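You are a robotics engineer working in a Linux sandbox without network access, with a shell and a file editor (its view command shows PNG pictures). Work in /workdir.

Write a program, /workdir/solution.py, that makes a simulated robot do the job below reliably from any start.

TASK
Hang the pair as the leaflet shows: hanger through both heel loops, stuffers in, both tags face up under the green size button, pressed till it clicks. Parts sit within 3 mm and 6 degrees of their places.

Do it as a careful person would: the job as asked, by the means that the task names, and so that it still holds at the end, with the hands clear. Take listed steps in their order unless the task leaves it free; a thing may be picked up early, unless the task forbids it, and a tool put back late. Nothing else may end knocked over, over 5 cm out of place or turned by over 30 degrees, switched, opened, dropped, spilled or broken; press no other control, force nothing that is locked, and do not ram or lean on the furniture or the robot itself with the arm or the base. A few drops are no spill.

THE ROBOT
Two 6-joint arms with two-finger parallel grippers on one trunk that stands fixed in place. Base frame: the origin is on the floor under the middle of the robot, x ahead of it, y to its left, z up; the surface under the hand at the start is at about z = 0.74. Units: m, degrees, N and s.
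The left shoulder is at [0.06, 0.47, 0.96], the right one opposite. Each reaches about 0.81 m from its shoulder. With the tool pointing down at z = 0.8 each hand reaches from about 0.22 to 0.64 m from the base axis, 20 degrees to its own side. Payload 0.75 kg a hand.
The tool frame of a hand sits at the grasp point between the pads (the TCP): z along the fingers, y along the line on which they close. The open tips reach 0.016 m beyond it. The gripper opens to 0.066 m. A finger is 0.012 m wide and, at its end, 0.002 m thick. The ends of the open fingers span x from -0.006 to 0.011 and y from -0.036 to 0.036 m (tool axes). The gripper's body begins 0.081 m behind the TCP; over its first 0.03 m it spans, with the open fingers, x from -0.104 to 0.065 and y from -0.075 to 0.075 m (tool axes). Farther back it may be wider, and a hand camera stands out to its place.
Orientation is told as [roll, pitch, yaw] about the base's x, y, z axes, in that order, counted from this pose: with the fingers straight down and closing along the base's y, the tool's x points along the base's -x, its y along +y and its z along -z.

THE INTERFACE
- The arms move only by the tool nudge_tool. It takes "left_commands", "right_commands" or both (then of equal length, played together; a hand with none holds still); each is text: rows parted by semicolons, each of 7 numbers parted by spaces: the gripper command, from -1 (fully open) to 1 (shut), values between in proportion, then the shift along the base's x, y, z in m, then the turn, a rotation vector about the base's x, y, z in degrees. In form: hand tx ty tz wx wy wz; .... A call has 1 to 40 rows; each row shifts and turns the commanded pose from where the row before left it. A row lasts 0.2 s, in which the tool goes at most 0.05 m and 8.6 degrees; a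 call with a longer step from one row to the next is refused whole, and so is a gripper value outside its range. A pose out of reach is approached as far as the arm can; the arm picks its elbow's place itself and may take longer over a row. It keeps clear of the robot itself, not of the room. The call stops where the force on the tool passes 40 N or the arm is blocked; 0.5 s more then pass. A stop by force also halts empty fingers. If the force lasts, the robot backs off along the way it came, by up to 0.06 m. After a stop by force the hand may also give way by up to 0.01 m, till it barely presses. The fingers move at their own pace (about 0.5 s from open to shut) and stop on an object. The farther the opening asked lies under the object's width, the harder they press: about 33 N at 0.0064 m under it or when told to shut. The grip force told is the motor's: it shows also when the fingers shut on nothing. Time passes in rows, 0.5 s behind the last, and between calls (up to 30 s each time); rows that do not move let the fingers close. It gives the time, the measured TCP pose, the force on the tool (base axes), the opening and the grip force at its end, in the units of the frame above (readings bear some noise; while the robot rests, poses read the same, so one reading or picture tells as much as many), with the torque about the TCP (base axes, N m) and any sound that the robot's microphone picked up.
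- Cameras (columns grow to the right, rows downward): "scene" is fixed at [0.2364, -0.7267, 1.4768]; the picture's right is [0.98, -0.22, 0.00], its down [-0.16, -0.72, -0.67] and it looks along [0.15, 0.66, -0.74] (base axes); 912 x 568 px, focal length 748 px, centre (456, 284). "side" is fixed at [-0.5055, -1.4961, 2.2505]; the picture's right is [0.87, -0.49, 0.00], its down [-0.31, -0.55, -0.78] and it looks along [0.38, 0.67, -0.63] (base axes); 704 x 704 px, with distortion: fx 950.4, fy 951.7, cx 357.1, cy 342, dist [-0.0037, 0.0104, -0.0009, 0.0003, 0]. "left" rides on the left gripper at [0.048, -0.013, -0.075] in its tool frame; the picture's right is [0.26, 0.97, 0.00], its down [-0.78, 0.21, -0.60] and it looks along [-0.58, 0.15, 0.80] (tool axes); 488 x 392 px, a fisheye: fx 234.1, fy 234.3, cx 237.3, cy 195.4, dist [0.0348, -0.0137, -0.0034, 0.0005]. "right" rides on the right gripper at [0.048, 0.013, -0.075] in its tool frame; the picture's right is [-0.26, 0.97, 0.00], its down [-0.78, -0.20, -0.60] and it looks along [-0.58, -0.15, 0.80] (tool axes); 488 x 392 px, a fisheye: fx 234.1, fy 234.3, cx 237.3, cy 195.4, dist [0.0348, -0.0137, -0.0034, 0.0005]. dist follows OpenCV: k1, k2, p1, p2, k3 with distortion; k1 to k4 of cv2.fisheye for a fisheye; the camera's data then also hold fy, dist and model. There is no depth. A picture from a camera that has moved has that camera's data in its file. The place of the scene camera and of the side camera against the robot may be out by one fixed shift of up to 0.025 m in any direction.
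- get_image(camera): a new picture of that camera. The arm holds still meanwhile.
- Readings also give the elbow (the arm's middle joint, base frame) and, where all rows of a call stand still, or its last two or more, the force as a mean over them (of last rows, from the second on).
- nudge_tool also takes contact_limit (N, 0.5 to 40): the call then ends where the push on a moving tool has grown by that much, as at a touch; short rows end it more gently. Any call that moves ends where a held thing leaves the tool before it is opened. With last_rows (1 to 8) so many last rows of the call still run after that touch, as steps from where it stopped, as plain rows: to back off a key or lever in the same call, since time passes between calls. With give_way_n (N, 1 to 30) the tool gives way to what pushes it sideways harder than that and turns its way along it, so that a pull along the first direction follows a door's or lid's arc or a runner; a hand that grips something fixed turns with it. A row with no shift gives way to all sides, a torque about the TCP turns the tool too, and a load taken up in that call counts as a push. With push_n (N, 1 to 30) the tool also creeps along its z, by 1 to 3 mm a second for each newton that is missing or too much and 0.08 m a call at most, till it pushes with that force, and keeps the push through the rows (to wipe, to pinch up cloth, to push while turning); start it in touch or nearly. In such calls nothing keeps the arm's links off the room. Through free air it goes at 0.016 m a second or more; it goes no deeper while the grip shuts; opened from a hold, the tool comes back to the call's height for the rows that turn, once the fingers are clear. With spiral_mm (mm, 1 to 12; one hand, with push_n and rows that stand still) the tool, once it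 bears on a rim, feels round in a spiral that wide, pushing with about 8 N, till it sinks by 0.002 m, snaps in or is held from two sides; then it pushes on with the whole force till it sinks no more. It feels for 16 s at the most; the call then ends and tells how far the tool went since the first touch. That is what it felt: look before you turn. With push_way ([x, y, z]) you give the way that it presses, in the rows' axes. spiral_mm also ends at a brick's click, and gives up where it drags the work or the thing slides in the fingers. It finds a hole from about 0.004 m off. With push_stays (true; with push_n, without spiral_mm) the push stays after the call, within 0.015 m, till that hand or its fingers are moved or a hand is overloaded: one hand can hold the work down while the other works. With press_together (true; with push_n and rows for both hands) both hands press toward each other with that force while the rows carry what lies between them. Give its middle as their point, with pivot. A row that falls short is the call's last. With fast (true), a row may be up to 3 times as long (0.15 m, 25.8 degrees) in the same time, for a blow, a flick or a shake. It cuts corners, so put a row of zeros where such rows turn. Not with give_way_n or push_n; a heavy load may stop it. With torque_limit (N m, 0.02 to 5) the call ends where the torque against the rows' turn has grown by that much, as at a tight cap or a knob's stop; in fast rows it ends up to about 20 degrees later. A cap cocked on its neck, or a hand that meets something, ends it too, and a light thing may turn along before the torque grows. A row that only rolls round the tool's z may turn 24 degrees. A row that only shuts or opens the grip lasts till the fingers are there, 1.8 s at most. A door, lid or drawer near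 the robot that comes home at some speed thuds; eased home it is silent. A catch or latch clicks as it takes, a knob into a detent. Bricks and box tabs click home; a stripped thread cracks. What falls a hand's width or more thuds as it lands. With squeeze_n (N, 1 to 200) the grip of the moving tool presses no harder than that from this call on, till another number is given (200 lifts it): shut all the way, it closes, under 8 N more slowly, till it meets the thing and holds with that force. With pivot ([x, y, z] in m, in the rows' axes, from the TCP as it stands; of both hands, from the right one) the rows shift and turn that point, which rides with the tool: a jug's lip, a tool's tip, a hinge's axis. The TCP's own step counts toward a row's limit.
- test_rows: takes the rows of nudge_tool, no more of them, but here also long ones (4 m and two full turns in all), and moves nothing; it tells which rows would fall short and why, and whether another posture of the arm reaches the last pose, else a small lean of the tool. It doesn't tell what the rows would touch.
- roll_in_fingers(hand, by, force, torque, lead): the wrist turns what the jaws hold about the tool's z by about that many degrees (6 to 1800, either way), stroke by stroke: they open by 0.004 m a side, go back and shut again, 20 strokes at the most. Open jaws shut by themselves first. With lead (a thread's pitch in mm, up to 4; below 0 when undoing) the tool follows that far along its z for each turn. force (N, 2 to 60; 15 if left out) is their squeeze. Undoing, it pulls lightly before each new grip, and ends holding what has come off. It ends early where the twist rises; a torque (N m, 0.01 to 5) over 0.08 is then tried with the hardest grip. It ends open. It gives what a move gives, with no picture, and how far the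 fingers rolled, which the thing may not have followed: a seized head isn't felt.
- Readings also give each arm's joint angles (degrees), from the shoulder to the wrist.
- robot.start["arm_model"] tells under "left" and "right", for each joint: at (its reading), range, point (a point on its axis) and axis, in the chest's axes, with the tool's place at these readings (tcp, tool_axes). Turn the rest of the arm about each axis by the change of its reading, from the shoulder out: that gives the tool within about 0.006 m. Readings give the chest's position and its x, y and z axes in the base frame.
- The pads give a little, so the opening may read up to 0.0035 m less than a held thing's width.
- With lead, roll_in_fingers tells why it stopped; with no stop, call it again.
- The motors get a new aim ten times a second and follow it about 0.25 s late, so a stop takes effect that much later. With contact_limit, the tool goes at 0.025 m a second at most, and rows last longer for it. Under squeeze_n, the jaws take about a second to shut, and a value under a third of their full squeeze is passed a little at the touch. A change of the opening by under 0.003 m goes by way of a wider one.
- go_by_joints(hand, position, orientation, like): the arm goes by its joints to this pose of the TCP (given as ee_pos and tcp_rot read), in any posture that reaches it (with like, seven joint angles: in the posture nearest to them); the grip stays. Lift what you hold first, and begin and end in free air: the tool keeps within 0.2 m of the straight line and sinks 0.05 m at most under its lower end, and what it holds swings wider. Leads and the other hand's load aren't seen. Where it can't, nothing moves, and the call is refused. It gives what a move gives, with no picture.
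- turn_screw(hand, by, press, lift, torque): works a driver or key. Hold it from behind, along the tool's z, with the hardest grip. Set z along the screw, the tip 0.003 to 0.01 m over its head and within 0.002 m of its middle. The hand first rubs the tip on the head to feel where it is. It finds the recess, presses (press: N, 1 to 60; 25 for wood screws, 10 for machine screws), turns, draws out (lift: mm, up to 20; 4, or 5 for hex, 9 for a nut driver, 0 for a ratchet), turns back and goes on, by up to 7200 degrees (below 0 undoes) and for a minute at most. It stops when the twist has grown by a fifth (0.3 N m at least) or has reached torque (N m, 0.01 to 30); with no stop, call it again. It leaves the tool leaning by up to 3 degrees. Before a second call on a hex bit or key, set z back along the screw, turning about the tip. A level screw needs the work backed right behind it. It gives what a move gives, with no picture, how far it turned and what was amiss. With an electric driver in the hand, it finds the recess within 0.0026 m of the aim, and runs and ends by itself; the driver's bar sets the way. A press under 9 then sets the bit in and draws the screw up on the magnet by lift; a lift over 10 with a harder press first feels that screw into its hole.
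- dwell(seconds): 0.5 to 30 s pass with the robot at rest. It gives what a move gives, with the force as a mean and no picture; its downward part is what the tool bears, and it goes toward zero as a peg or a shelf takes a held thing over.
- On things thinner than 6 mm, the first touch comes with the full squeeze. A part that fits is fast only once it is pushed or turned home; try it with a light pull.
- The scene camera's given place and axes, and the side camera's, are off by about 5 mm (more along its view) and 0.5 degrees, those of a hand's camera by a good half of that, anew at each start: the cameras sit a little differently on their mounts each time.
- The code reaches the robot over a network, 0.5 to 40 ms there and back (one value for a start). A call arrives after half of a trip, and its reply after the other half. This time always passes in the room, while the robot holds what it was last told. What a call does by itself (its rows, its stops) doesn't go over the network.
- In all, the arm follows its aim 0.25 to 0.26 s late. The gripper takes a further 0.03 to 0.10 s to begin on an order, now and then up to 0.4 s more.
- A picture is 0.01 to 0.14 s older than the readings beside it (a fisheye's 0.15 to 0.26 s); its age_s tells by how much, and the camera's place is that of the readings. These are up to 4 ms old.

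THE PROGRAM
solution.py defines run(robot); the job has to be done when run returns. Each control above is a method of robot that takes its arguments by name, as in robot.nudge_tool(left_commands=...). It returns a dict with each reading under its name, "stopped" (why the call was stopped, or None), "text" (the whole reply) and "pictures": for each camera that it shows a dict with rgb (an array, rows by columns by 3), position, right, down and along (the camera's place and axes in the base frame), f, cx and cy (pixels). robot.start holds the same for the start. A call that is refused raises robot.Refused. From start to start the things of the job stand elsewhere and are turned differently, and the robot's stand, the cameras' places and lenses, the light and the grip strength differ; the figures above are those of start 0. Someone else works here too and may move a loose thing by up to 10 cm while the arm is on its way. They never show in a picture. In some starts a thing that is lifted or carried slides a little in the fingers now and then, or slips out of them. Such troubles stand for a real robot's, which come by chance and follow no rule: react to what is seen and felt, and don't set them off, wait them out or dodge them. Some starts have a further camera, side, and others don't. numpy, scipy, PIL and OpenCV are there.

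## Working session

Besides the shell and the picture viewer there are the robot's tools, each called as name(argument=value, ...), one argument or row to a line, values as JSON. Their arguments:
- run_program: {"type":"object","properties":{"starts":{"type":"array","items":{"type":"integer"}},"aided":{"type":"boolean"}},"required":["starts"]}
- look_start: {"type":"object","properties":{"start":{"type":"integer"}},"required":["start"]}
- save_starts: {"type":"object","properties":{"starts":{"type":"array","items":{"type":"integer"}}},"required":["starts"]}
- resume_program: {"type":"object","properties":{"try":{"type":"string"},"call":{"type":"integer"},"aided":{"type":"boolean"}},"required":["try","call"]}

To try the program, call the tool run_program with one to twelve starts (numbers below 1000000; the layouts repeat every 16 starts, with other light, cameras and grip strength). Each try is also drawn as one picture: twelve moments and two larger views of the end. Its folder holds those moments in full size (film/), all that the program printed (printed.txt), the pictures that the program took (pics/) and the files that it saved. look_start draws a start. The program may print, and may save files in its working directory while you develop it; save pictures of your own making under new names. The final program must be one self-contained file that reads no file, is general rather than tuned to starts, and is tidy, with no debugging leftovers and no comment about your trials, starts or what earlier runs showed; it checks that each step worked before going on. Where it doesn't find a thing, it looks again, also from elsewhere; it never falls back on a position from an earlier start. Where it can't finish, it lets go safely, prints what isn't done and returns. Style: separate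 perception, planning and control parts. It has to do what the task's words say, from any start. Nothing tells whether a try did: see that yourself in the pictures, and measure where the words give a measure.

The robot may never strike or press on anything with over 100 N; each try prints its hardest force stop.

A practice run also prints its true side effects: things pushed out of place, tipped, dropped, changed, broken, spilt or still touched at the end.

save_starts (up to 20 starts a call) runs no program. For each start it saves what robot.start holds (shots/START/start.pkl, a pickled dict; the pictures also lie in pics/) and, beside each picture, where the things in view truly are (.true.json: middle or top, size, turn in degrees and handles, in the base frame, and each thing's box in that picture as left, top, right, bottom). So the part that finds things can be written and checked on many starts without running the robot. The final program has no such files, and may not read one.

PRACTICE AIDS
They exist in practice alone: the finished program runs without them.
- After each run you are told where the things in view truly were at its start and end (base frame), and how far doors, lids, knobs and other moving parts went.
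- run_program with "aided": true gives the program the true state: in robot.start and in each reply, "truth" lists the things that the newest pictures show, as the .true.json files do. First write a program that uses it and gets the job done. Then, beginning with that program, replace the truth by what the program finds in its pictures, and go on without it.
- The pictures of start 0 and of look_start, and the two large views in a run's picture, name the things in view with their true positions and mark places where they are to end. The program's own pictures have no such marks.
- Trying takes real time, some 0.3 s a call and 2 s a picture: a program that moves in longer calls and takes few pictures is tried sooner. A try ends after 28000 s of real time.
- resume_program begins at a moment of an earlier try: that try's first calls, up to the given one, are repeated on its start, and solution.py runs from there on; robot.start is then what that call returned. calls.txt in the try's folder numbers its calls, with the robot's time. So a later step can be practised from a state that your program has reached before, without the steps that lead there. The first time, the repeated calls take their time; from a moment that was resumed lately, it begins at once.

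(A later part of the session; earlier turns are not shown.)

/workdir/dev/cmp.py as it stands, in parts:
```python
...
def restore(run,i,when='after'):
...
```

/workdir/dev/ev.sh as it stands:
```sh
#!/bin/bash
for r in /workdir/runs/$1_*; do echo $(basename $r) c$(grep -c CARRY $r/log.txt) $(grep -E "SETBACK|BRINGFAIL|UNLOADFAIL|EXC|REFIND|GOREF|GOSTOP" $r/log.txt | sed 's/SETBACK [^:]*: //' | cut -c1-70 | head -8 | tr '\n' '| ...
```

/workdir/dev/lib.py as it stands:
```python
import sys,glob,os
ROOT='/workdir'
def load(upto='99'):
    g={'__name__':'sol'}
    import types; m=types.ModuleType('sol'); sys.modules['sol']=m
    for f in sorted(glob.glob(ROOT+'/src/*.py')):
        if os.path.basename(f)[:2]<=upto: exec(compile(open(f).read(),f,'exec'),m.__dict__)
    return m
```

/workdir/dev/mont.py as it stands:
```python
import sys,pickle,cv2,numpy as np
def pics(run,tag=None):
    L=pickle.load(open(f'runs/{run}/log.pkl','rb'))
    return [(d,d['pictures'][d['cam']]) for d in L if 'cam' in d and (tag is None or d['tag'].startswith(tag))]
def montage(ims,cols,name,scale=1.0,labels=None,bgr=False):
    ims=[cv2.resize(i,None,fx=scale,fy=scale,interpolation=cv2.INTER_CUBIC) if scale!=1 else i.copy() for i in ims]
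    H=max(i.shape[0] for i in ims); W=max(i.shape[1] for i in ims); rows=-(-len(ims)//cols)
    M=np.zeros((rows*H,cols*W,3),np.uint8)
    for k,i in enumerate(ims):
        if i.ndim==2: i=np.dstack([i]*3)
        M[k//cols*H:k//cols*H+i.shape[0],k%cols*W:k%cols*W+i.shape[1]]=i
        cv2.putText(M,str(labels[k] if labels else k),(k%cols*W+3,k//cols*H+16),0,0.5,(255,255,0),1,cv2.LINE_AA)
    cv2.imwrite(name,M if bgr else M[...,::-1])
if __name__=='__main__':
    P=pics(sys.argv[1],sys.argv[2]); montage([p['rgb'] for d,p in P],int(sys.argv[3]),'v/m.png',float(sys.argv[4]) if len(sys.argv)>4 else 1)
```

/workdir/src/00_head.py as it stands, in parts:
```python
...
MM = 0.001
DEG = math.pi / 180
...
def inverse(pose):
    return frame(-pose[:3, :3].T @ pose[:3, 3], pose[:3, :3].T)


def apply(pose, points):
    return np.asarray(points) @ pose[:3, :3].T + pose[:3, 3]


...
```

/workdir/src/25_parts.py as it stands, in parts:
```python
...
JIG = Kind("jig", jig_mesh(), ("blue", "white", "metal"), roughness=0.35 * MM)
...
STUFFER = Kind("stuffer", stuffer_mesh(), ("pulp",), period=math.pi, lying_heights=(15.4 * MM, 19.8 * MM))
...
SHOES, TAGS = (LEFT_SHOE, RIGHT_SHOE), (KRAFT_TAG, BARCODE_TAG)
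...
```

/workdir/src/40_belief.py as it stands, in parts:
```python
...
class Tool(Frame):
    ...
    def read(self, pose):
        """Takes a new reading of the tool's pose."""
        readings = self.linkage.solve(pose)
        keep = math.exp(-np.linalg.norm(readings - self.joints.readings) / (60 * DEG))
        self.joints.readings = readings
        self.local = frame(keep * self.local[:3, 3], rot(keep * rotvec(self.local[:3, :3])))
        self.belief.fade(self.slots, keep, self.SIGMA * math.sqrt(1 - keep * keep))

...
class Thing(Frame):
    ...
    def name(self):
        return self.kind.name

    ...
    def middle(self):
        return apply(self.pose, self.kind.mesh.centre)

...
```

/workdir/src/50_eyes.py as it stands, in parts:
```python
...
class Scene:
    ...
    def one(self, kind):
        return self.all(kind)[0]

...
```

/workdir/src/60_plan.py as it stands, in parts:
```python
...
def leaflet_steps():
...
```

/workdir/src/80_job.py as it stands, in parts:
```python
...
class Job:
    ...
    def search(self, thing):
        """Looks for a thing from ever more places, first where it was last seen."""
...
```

run_program(
  starts=[1106,1095,1102],
)

```text
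start 1106: the program ran to its end; ended at 550 s after 389 calls; force stops 0; side effects: none; picture: runs/047_start1106/film.png
truly, at the start (base frame, m): studded hanger middle [0.434, 0.305, 0.771], turned -97.0 degrees; kraft tag middle [0.43, 0.204, 0.763], turned -97.0 degrees; barcode tag middle [0.422, 0.14, 0.763], turned -97.0 degrees; light blue trainer middle [0.657, -0.428, 0.782], turned 103.0 degrees; pulp stuffer middle [0.429, 0.046, 0.772], turned 36.0 degrees; light blue trainer middle [0.566, -0.257, 0.782], turned -44.0 degrees; pulp stuffer middle [0.424, -0.307, 0.772], turned 38.0 degrees; green size button middle [0.499, 0.033, 0.748], turned 81.0 degrees; tag rest middle [0.435, 0.239, 0.751], turned -97.0 degrees; yellow size button middle [0.62, 0.17, 0.748], turned -90.0 degrees; red size button middle [0.66, 0.23, 0.748], turned -90.0 degrees; shoe strap middle [0.573, -0.25, 0.802], turned to -0.0 degrees (shut 0.0, open 110.0)
truly, at the end (base frame, m): studded hanger middle [0.505, -0.1, 0.819], turned -90.0 degrees; kraft tag middle [0.505, -0.079, 0.815], turned 178.0 degrees; barcode tag middle [0.504, -0.119, 0.816], turned -1.0 degrees; light blue trainer middle [0.633, -0.057, 0.782], turned -90.0 degrees; pulp stuffer middle [0.6, -0.144, 0.795], turned -89.0 degrees; light blue trainer middle [0.633, -0.142, 0.782], turned -89.0 degrees; pulp stuffer middle [0.599, -0.055, 0.795], turned 91.0 degrees; green size button middle [0.503, -0.1, 0.825], turned 81.0 degrees; tag rest middle [0.435, 0.239, 0.751], turned -97.0 degrees
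truly, parts that move: shoe strap turns from 0 (shut) to 110 (open) degrees: -0 at the start, -0 to -0 on the way, -0 at the end; shoe strap turns from 0 (shut) to 110 (open) degrees: -0 at the start, -0 to -0 on the way, -0 at the end; shoe strap turns from 0 (shut) to 110 (open) degrees: -0 at the start, -0 to -0 on the way, -0 at the end; shoe strap turns from 0 (shut) to 110 (open) degrees: -0 at the start, -0 to -0 on the way, -0 at the end; shoe strap turns from 0 (shut) to 110 (open) degrees: -0 at the start, -0 to -0 on the way, -0 at the end; shoe strap turns from 0 (shut) to 110 (open) degrees: -0 at the start, -0 to -0 on the way, -0 at the end; shoe strap turns from 0 (shut) to 110 (open) degrees: -0 at the start, -0 to -0 on the way, -0 at the end; shoe strap turns from 0 (shut) to 110 (open) degrees: -0 at the start, -0 to -0 on the way, -0 at the end
The pair is hung.

start 1095: the program ran to its end; ended at 415 s after 287 calls; force stops 0; side effects: none; picture: runs/047_start1095/film.png
truly, at the start (base frame, m): studded hanger middle [0.309, 0.47, 0.771], turned -101.0 degrees; kraft tag middle [0.299, 0.37, 0.763], turned -101.0 degrees; barcode tag middle [0.287, 0.306, 0.763], turned -101.0 degrees; light blue trainer middle [0.504, -0.214, 0.782], turned -97.0 degrees; pulp stuffer middle [0.31, -0.057, 0.772], turned 23.0 degrees; light blue trainer middle [0.517, -0.04, 0.782], turned -153.0 degrees; pulp stuffer middle [0.381, -0.311, 0.772], turned -45.0 degrees; green size button middle [0.306, 0.149, 0.748], turned 10.0 degrees; yellow size button middle [0.47, 0.32, 0.748], turned -90.0 degrees; red size button middle [0.51, 0.38, 0.748], turned -90.0 degrees; shoe strap middle [0.521, -0.049, 0.802], turned to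 -0.0 degrees (shut 0.0, open 110.0); tag rest middle [0.306, 0.404, 0.751], turned -101.0 degrees; shoe strap middle [0.513, -0.215, 0.802], turned to -0.0 degrees (shut 0.0, open 110.0)
truly, at the end (base frame, m): studded hanger middle [0.355, 0.05, 0.819], turned -90.0 degrees; kraft tag middle [0.355, 0.069, 0.815], turned 179.0 degrees; barcode tag middle [0.354, 0.03, 0.816], turned 0.0 degrees; light blue trainer middle [0.482, 0.094, 0.782], turned -89.0 degrees; pulp stuffer middle [0.448, 0.095, 0.795], turned 92.0 degrees; light blue trainer middle [0.483, 0.007, 0.782], turned -90.0 degrees; pulp stuffer middle [0.448, 0.007, 0.795], turned -91.0 degrees; green size button middle [0.354, 0.05, 0.825], turned 7.0 degrees; tag rest middle [0.306, 0.404, 0.751], turned -101.0 degrees
truly, parts that move: shoe strap turns from 0 (shut) to 110 (open) degrees: -0 at the start, -0 to -0 on the way, -0 at the end; shoe strap turns from 0 (shut) to 110 (open) degrees: -0 at the start, -0 to -0 on the way, -0 at the end; shoe strap turns from 0 (shut) to 110 (open) degrees: -0 at the start, -0 to -0 on the way, -0 at the end; shoe strap turns from 0 (shut) to 110 (open) degrees: -0 at the start, -0 to -0 on the way, -0 at the end; shoe strap turns from 0 (shut) to 110 (open) degrees: -0 at the start, -0 to -0 on the way, -0 at the end; shoe strap turns from 0 (shut) to 110 (open) degrees: -0 at the start, -0 to -0 on the way, -0 at the end; shoe strap turns from 0 (shut) to 110 (open) degrees: -0 at the start, -0 to -0 on the way, -0 at the end; shoe strap turns from 0 (shut) to 110 (open) degrees: -0 at the start, -0 to -0 on the way, -0 at the end
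The pair is hung.

start 1102: the program ran to its end; ended at 489 s after 345 calls; force stops 0; side effects: none; picture: runs/047_start1102/film.png
truly, at the start (base frame, m): studded hanger middle [0.354, 0.127, 0.771], turned -95.0 degrees; kraft tag middle [0.354, 0.027, 0.763], turned -95.0 degrees; barcode tag middle [0.348, -0.038, 0.763], turned -95.0 degrees; light blue trainer middle [0.555, -0.525, 0.782], turned -75.0 degrees; pulp stuffer middle [0.544, -0.038, 0.772], turned 25.0 degrees; light blue trainer middle [0.495, -0.404, 0.782], turned 88.0 degrees; pulp stuffer middle [0.358, -0.34, 0.772], turned -49.0 degrees; green size button middle [0.479, -0.12, 0.748], turned -49.0 degrees; shoe strap middle [0.485, -0.404, 0.802], turned to -0.0 degrees (shut 0.0, open 110.0); tag rest middle [0.357, 0.062, 0.751], turned -95.0 degrees; yellow size button middle [0.52, 0.12, 0.748], turned -90.0 degrees; shoe strap middle [0.564, -0.523, 0.802], turned to -0.0 degrees (shut 0.0, open 110.0); red size button middle [0.56, 0.18, 0.748], turned -90.0 degrees
truly, at the end (base frame, m): studded hanger middle [0.406, -0.15, 0.819], turned -89.0 degrees; kraft tag middle [0.405, -0.13, 0.815], turned 180.0 degrees; barcode tag middle [0.404, -0.17, 0.816], turned 1.0 degrees; light blue trainer middle [0.533, -0.107, 0.782], turned -91.0 degrees; pulp stuffer middle [0.498, -0.195, 0.795], turned 90.0 degrees; light blue trainer middle [0.532, -0.193, 0.782], turned -89.0 degrees; pulp stuffer middle [0.5, -0.105, 0.795], turned -90.0 degrees; green size button middle [0.404, -0.15, 0.825], turned -93.0 degrees; tag rest middle [0.357, 0.062, 0.751], turned -95.0 degrees
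truly, parts that move: shoe strap turns from 0 (shut) to 110 (open) degrees: -0 at the start, -0 to -0 on the way, -0 at the end; shoe strap turns from 0 (shut) to 110 (open) degrees: -0 at the start, -0 to -0 on the way, -0 at the end; shoe strap turns from 0 (shut) to 110 (open) degrees: -0 at the start, -0 to -0 on the way, -0 at the end; shoe strap turns from 0 (shut) to 110 (open) degrees: -0 at the start, -0 to -0 on the way, -0 at the end; shoe strap turns from 0 (shut) to 110 (open) degrees: -0 at the start, -0 to -0 on the way, -0 at the end; shoe strap turns from 0 (shut) to 110 (open) degrees: -0 at the start, -0 to -0 on the way, -0 at the end; shoe strap turns from 0 (shut) to 110 (open) degrees: -0 at the start, -0 to -0 on the way, -0 at the end; shoe strap turns from 0 (shut) to 110 (open) degrees: -0 at the start, -0 to -0 on the way, -0 at the end
The pair is hung.
```

```bash
cd /workdir; cp bak/solution_final_045.py solution.py; dev/ev.sh 047; for r in runs/047_*; do echo $r; grep -E "TEXT stopped|(brought|PLACED) (stuffer|.*shoe)" $r/log.txt | cut -c1-230; tail -12 $r/log.txt | grep -v " mv \| pic " | cut -c1-200; done
```

```text
047_start1095 c9 415.1 END cpu 44 pics 109 cal
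047_start1102 c10 488.8 END cpu 38 pics 124 cal
047_start1106 c12 70.6 the left shoe has moved| 550.0 END cpu 52 pics 135 cal
runs/047_start1095
 107.7   brought left shoe 1.4 mm 0.1 0.2 deg [-0.24  0.68  0.73] el 110
 111.5 PLACED left shoe 1.8 mm 0.2 0.0 deg [-1.23  0.92 -0.1 ]
 159.3   brought left shoe 1.2 mm 0.0 0.0 deg [-0.3  -0.67  0.96] el 84
 163.0 PLACED left shoe 0.3 mm 0.2 0.2 deg [ 0.08 -0.49 -0.14]
 206.9   brought right shoe 3.3 mm 0.1 0.1 deg [ 0.18 -0.94  3.17] el 62
 214.1   brought right shoe 3.4 mm 0.0 0.2 deg [ 1.   -0.57  3.02] el 63
 217.4 PLACED right shoe 1.5 mm 0.5 0.1 deg [ 1.22 -0.28 -0.15]
 249.1   brought stuffer 3.6 mm 0.1 0.6 deg [-0.53 -0.38  3.57] el 75
 252.2 PLACED stuffer 0.8 mm 0.0 1.2 deg [ 0.36 -0.02 -0.  ]
 291.7   brought stuffer 4.5 mm 0.2 0.1 deg [0.24 0.51 4.42] el 62
 294.5 PLACED stuffer 0.5 mm 0.3 1.7 deg [0.28 0.61 0.24]
 404.5      hanger [ 0.58 -0.51 69.74] 1.7
 406.2      hanger [ 0.39 -0.44 69.76] 0.6
 406.2   SQUARED 0.6
 409.3 PLACED green button 0.2 mm 0.0 0.0 deg [ 0.02 -0.08  0.13]
 415.1 END cpu 44 pics 109 calls 287 rss ['263276']
runs/047_start1102
  84.6   brought stuffer 4.0 mm 0.2 0.6 deg [ 0.06 -0.16  4.  ] el 106
  88.3 PLACED stuffer 0.5 mm 0.2 0.2 deg [-0.32 -0.31  0.24]
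 187.5   brought left shoe 1.6 mm 0.1 0.2 deg [ 0.67 -0.77  1.17] el 72
 191.2 PLACED left shoe 1.4 mm 0.6 0.4 deg [ 1.55 -1.57 -0.61]
 238.5   brought right shoe 1.5 mm 0.0 0.2 deg [0.16 0.72 1.19] el 78
 242.2 PLACED right shoe 0.2 mm 0.4 0.5 deg [ 0.2  -0.27 -0.72]
 298.8   brought stuffer 7.6 mm 0.1 0.5 deg [1.86 1.16 7.23] el 63
 304.5   brought stuffer 6.1 mm 0.0 1.0 deg [0.52 0.7  5.95] el 63
 315.7   brought stuffer 6.3 mm 0.1 1.2 deg [-0.01 -0.18  6.29] el 63
 318.5 PLACED stuffer 2.1 mm 0.8 2.5 deg [ 2.04 -1.26  0.35]
 357.7   brought stuffer 3.9 mm 0.0 0.4 deg [-0.51 -0.43  3.81] el 82
 359.2   brought stuffer 3.9 mm 0.0 0.5 deg [0.48 0.39 3.87] el 82
 361.9 PLACED stuffer 1.4 mm 0.4 1.6 deg [0.54 0.34 0.25]
 478.7      in hand [0.53 0.03 0.99] [0.03 0.23 1.14] gap 17.9
 478.7      hanger [ 0.34  0.05 69.71] 1.0
 478.7   SQUARED 1.0
 481.8 PLACED green button 0.4 mm 0.0 0.1 deg [0.14 0.31 0.19]
 488.8 END cpu 38 pics 124 calls 345 rss ['248884']
runs/047_start1106
  99.0   brought left shoe 1.7 mm 0.1 0.2 deg [-0.56  0.7   1.41] el 80
 102.4 PLACED left shoe 1.6 mm 0.1 0.2 deg [-1.33  1.02 -0.18]
 160.7   brought left shoe 1.5 mm 0.1 0.2 deg [0.98 0.12 1.3 ] el 50
 164.9 PLACED left shoe 1.2 mm 0.3 0.2 deg [ 1.22 -0.41 -0.01]
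 206.9   brought right shoe 2.1 mm 0.3 0.7 deg [ 0.33 -0.13  1.51] el 60
 211.5 PLACED right shoe 1.1 mm 0.2 0.3 deg [ 1.22 -0.36 -0.45]
 258.6   brought stuffer 3.8 mm 0.2 0.0 deg [-0.1  -0.1   3.79] el 45
 261.7 PLACED stuffer 1.6 mm 0.8 1.9 deg [-0.56 -0.44 -0.07]
 290.6   brought stuffer 4.6 mm 0.0 0.4 deg [-0.24 -0.78  4.57] el 73
 293.8 PLACED stuffer 0.7 mm 0.0 0.3 deg [-0.09 -0.61  0.07]
 336.8   brought stuffer 3.5 mm 0.2 0.7 deg [-0.17  0.34  3.54] el 67
 340.0 PLACED stuffer 0.7 mm 0.0 1.9 deg [0.25 0.5  0.24]
 539.8      in hand [-0.15 -0.08 -0.77] [1.06 2.9  0.45] gap 17.6
 539.8      hanger [-0.12 -0.06 69.52] -0.1
 539.8   SQUARED -0.1
 543.4 PLACED green button 0.4 mm 0.0 0.2 deg [0.14 0.31 0.3 ]
 550.0 END cpu 52 pics 135 calls 389 rss ['262756']
```

```bash
cd /workdir/dev; cat > sb.py <<'EOF'
from cmp import *
import os,re
for run in sys.argv[1:]:
    L=open(f'/workdir/runs/{run}/log.txt').read().split('\n'); marks=[]; last=None
    for l in L:
        p=re.search(r'pic (\d+) call',l)
        if p: last=int(p.group(1))
        if 'PLACED' in l or 'brought stuffer' in l: marks.append((last,l[7:26].strip()))
    marks.append((last,'end')); print(run)
    for i,what in marks:
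        sc,d,pic=restore(run,i); J=inverse(sc.one(JIG).pose); out=[]
        for t in sorted([t for t in sc.things if t.kind in SHOES or t.kind is STUFFER],key=lambda t:(t.kind is STUFFER,-t.middle[1])):
            m=apply(J,t.middle)/MM
            if abs(abs(m[1])-43)<8 and 50<m[0]<120:
                up=(J@t.pose)[:3,2]/DEG
                out.append('%s(%.1f,%.1f'%(t.name[:2],m[0]+25.7,m[1])+(' lean %.1f,%.1f)'%(up[0],up[1]) if t.kind is STUFFER else ')'))
        if len(out)>1: print('  %3d %-18s'%(i,what),' '.join(out))
EOF
python sb.py 047_start1106 047_start1095 047_start1102; python - <<'EOF'
from tl import *
for s in leaflet_steps(): print(s.kind.name, apply(s.on_jig,s.kind.mesh.centre)/MM+(25.7,0,0))
EOF
```

```text
047_start1106
   55 PLACED right shoe 1 le(127.8,43.7) ri(127.7,-43.2)
   66 brought stuffer 3  le(127.2,43.1) ri(126.9,-42.6) st(91.9,43.4 lean 1.7,-0.0)
   67 PLACED stuffer 1.6 le(127.2,43.0) ri(126.8,-42.5) st(91.8,44.4 lean 1.8,1.9)
   76 brought stuffer 4  le(128.0,43.2) ri(127.3,-42.3) st(92.3,44.5 lean 1.8,2.0)
   77 PLACED stuffer 0.7 le(128.0,43.2) ri(127.3,-42.3) st(92.3,44.5 lean 1.8,2.0)
   87 brought stuffer 3  le(127.9,43.3) ri(127.8,-43.2) st(92.3,44.7 lean 2.6,2.4) st(91.8,-42.6 lean 2.3,-0.3)
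   88 PLACED stuffer 0.7 le(127.9,43.3) ri(127.9,-43.2) st(92.3,44.7 lean 2.8,2.5) st(92.4,-43.9 lean 1.8,-1.8)
  100 PLACED kraft tag 0. le(127.9,43.4) ri(127.6,-42.4) st(92.3,44.9 lean 2.8,2.0) st(92.8,-43.5 lean 1.9,-1.9)
  110 PLACED barcode tag le(127.9,43.4) ri(127.7,-42.4) st(92.3,44.9 lean 2.8,2.0) st(92.8,-43.5 lean 1.9,-1.9)
  120 PLACED barcode tag le(127.8,43.4) ri(127.8,-42.6) st(92.4,44.8 lean 2.7,2.0) st(93.3,-44.1 lean 2.0,-2.0)
  133 PLACED green button le(127.7,43.5) ri(127.8,-42.6) st(92.4,44.7 lean 2.4,2.2) st(93.3,-44.0 lean 2.2,-1.8)
  135 end                le(127.7,43.5) ri(127.9,-42.6) st(92.4,44.7 lean 2.4,2.2) st(93.3,-44.0 lean 2.2,-1.8)
047_start1095
   51 PLACED right shoe 1 le(125.8,42.5) ri(127.8,-44.4)
   61 brought stuffer 3  le(126.9,43.7) ri(127.5,-44.2) st(91.5,43.1 lean 2.0,-0.3)
   62 PLACED stuffer 0.8 le(126.9,43.7) ri(127.4,-44.1) st(91.5,44.4 lean 1.7,1.5)
   72 brought stuffer 4  le(126.4,43.4) ri(127.7,-44.2) st(91.4,44.6 lean 2.3,2.5) st(91.8,-42.9 lean 1.3,0.1)
   73 PLACED stuffer 0.5 le(126.4,43.4) ri(127.7,-44.3) st(91.5,44.7 lean 2.2,2.5) st(92.0,-43.8 lean 1.2,-1.7)
   84 PLACED kraft tag 1. le(126.4,43.7) ri(127.7,-43.8) st(91.4,44.8 lean 2.0,2.0) st(92.0,-43.5 lean 1.3,-1.8)
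   94 PLACED barcode tag le(126.4,43.8) ri(127.9,-43.7) st(91.4,44.8 lean 2.0,2.0) st(92.4,-43.4 lean 1.0,-2.1)
  107 PLACED green button le(126.3,43.9) ri(127.8,-43.9) st(91.3,44.9 lean 2.0,1.8) st(92.3,-43.4 lean 1.1,-2.1)
  109 end                le(126.3,43.9) ri(127.8,-43.9) st(91.3,44.9 lean 2.0,1.8) st(92.3,-43.4 lean 1.1,-2.1)
047_start1102
   61 PLACED right shoe 0 le(127.9,42.1) ri(126.5,-43.2)
   71 brought stuffer 7  le(127.0,42.7) ri(126.3,-43.6) st(93.8,43.7 lean 1.7,0.4)
   73 brought stuffer 6  le(127.1,43.0) ri(126.3,-43.6) st(92.7,43.4 lean 2.1,0.6)
   75 brought stuffer 6  le(127.0,43.2) ri(126.4,-43.6) st(92.3,42.6 lean 2.2,0.8)
   76 PLACED stuffer 2.1 le(127.1,43.2) ri(126.4,-43.6) st(92.8,44.3 lean 1.1,2.1)
   87 brought stuffer 3  le(127.3,43.2) ri(126.6,-44.0) st(93.0,44.4 lean 1.4,2.5) st(91.7,-43.2 lean 2.2,-0.2)
   88 brought stuffer 3  le(127.3,43.2) ri(126.8,-43.8) st(93.1,44.4 lean 1.4,2.6) st(90.8,-44.0 lean 2.3,-0.1)
   89 PLACED stuffer 1.4 le(127.3,43.2) ri(126.8,-43.8) st(93.1,44.4 lean 1.4,2.7) st(90.9,-44.9 lean 1.7,-1.8)
  100 PLACED kraft tag 0. le(127.6,43.4) ri(126.6,-43.7) st(93.2,44.4 lean 1.5,3.0) st(91.0,-44.9 lean 1.6,-2.0)
  110 PLACED barcode tag le(127.6,43.4) ri(126.5,-43.6) st(93.1,44.5 lean 1.6,3.0) st(91.1,-44.9 lean 1.7,-2.2)
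  122 PLACED green button le(127.6,43.4) ri(126.4,-43.7) st(93.2,44.6 lean 1.5,2.7) st(91.1,-44.9 lean 1.6,-2.2)
  124 end                le(127.6,43.5) ri(126.5,-43.7) st(93.2,44.6 lean 1.5,2.7) st(91.1,-44.9 lean 1.6,-2.2)
hanger [ 0.23  0.   78.98]
left shoe [126.61  43.37  42.23]
right shoe [126.61 -43.37  42.23]
stuffer [91.09 43.2  55.29]
stuffer [ 91.09 -43.2   55.29]
kraft tag [-2.4  19.85 74.52]
barcode tag [ -2.4  -19.85  75.52]
green button [-2.4  0.  84. ]
```

```bash
cd /workdir && cmp solution.py bak/solution_final_045.py && echo same && wc -l solution.py && diff -r src bak/src_1350 && echo srcsame; ps aux | grep python | head; ls runs | tail -5
```

```text
same
2938 solution.py
srcsame
agent     7254  0.0  0.0   4320  2652 ?        S    14:45   0:00 grep python
046_start1105
046_start1106
047_start1095
047_start1102
047_start1106
```

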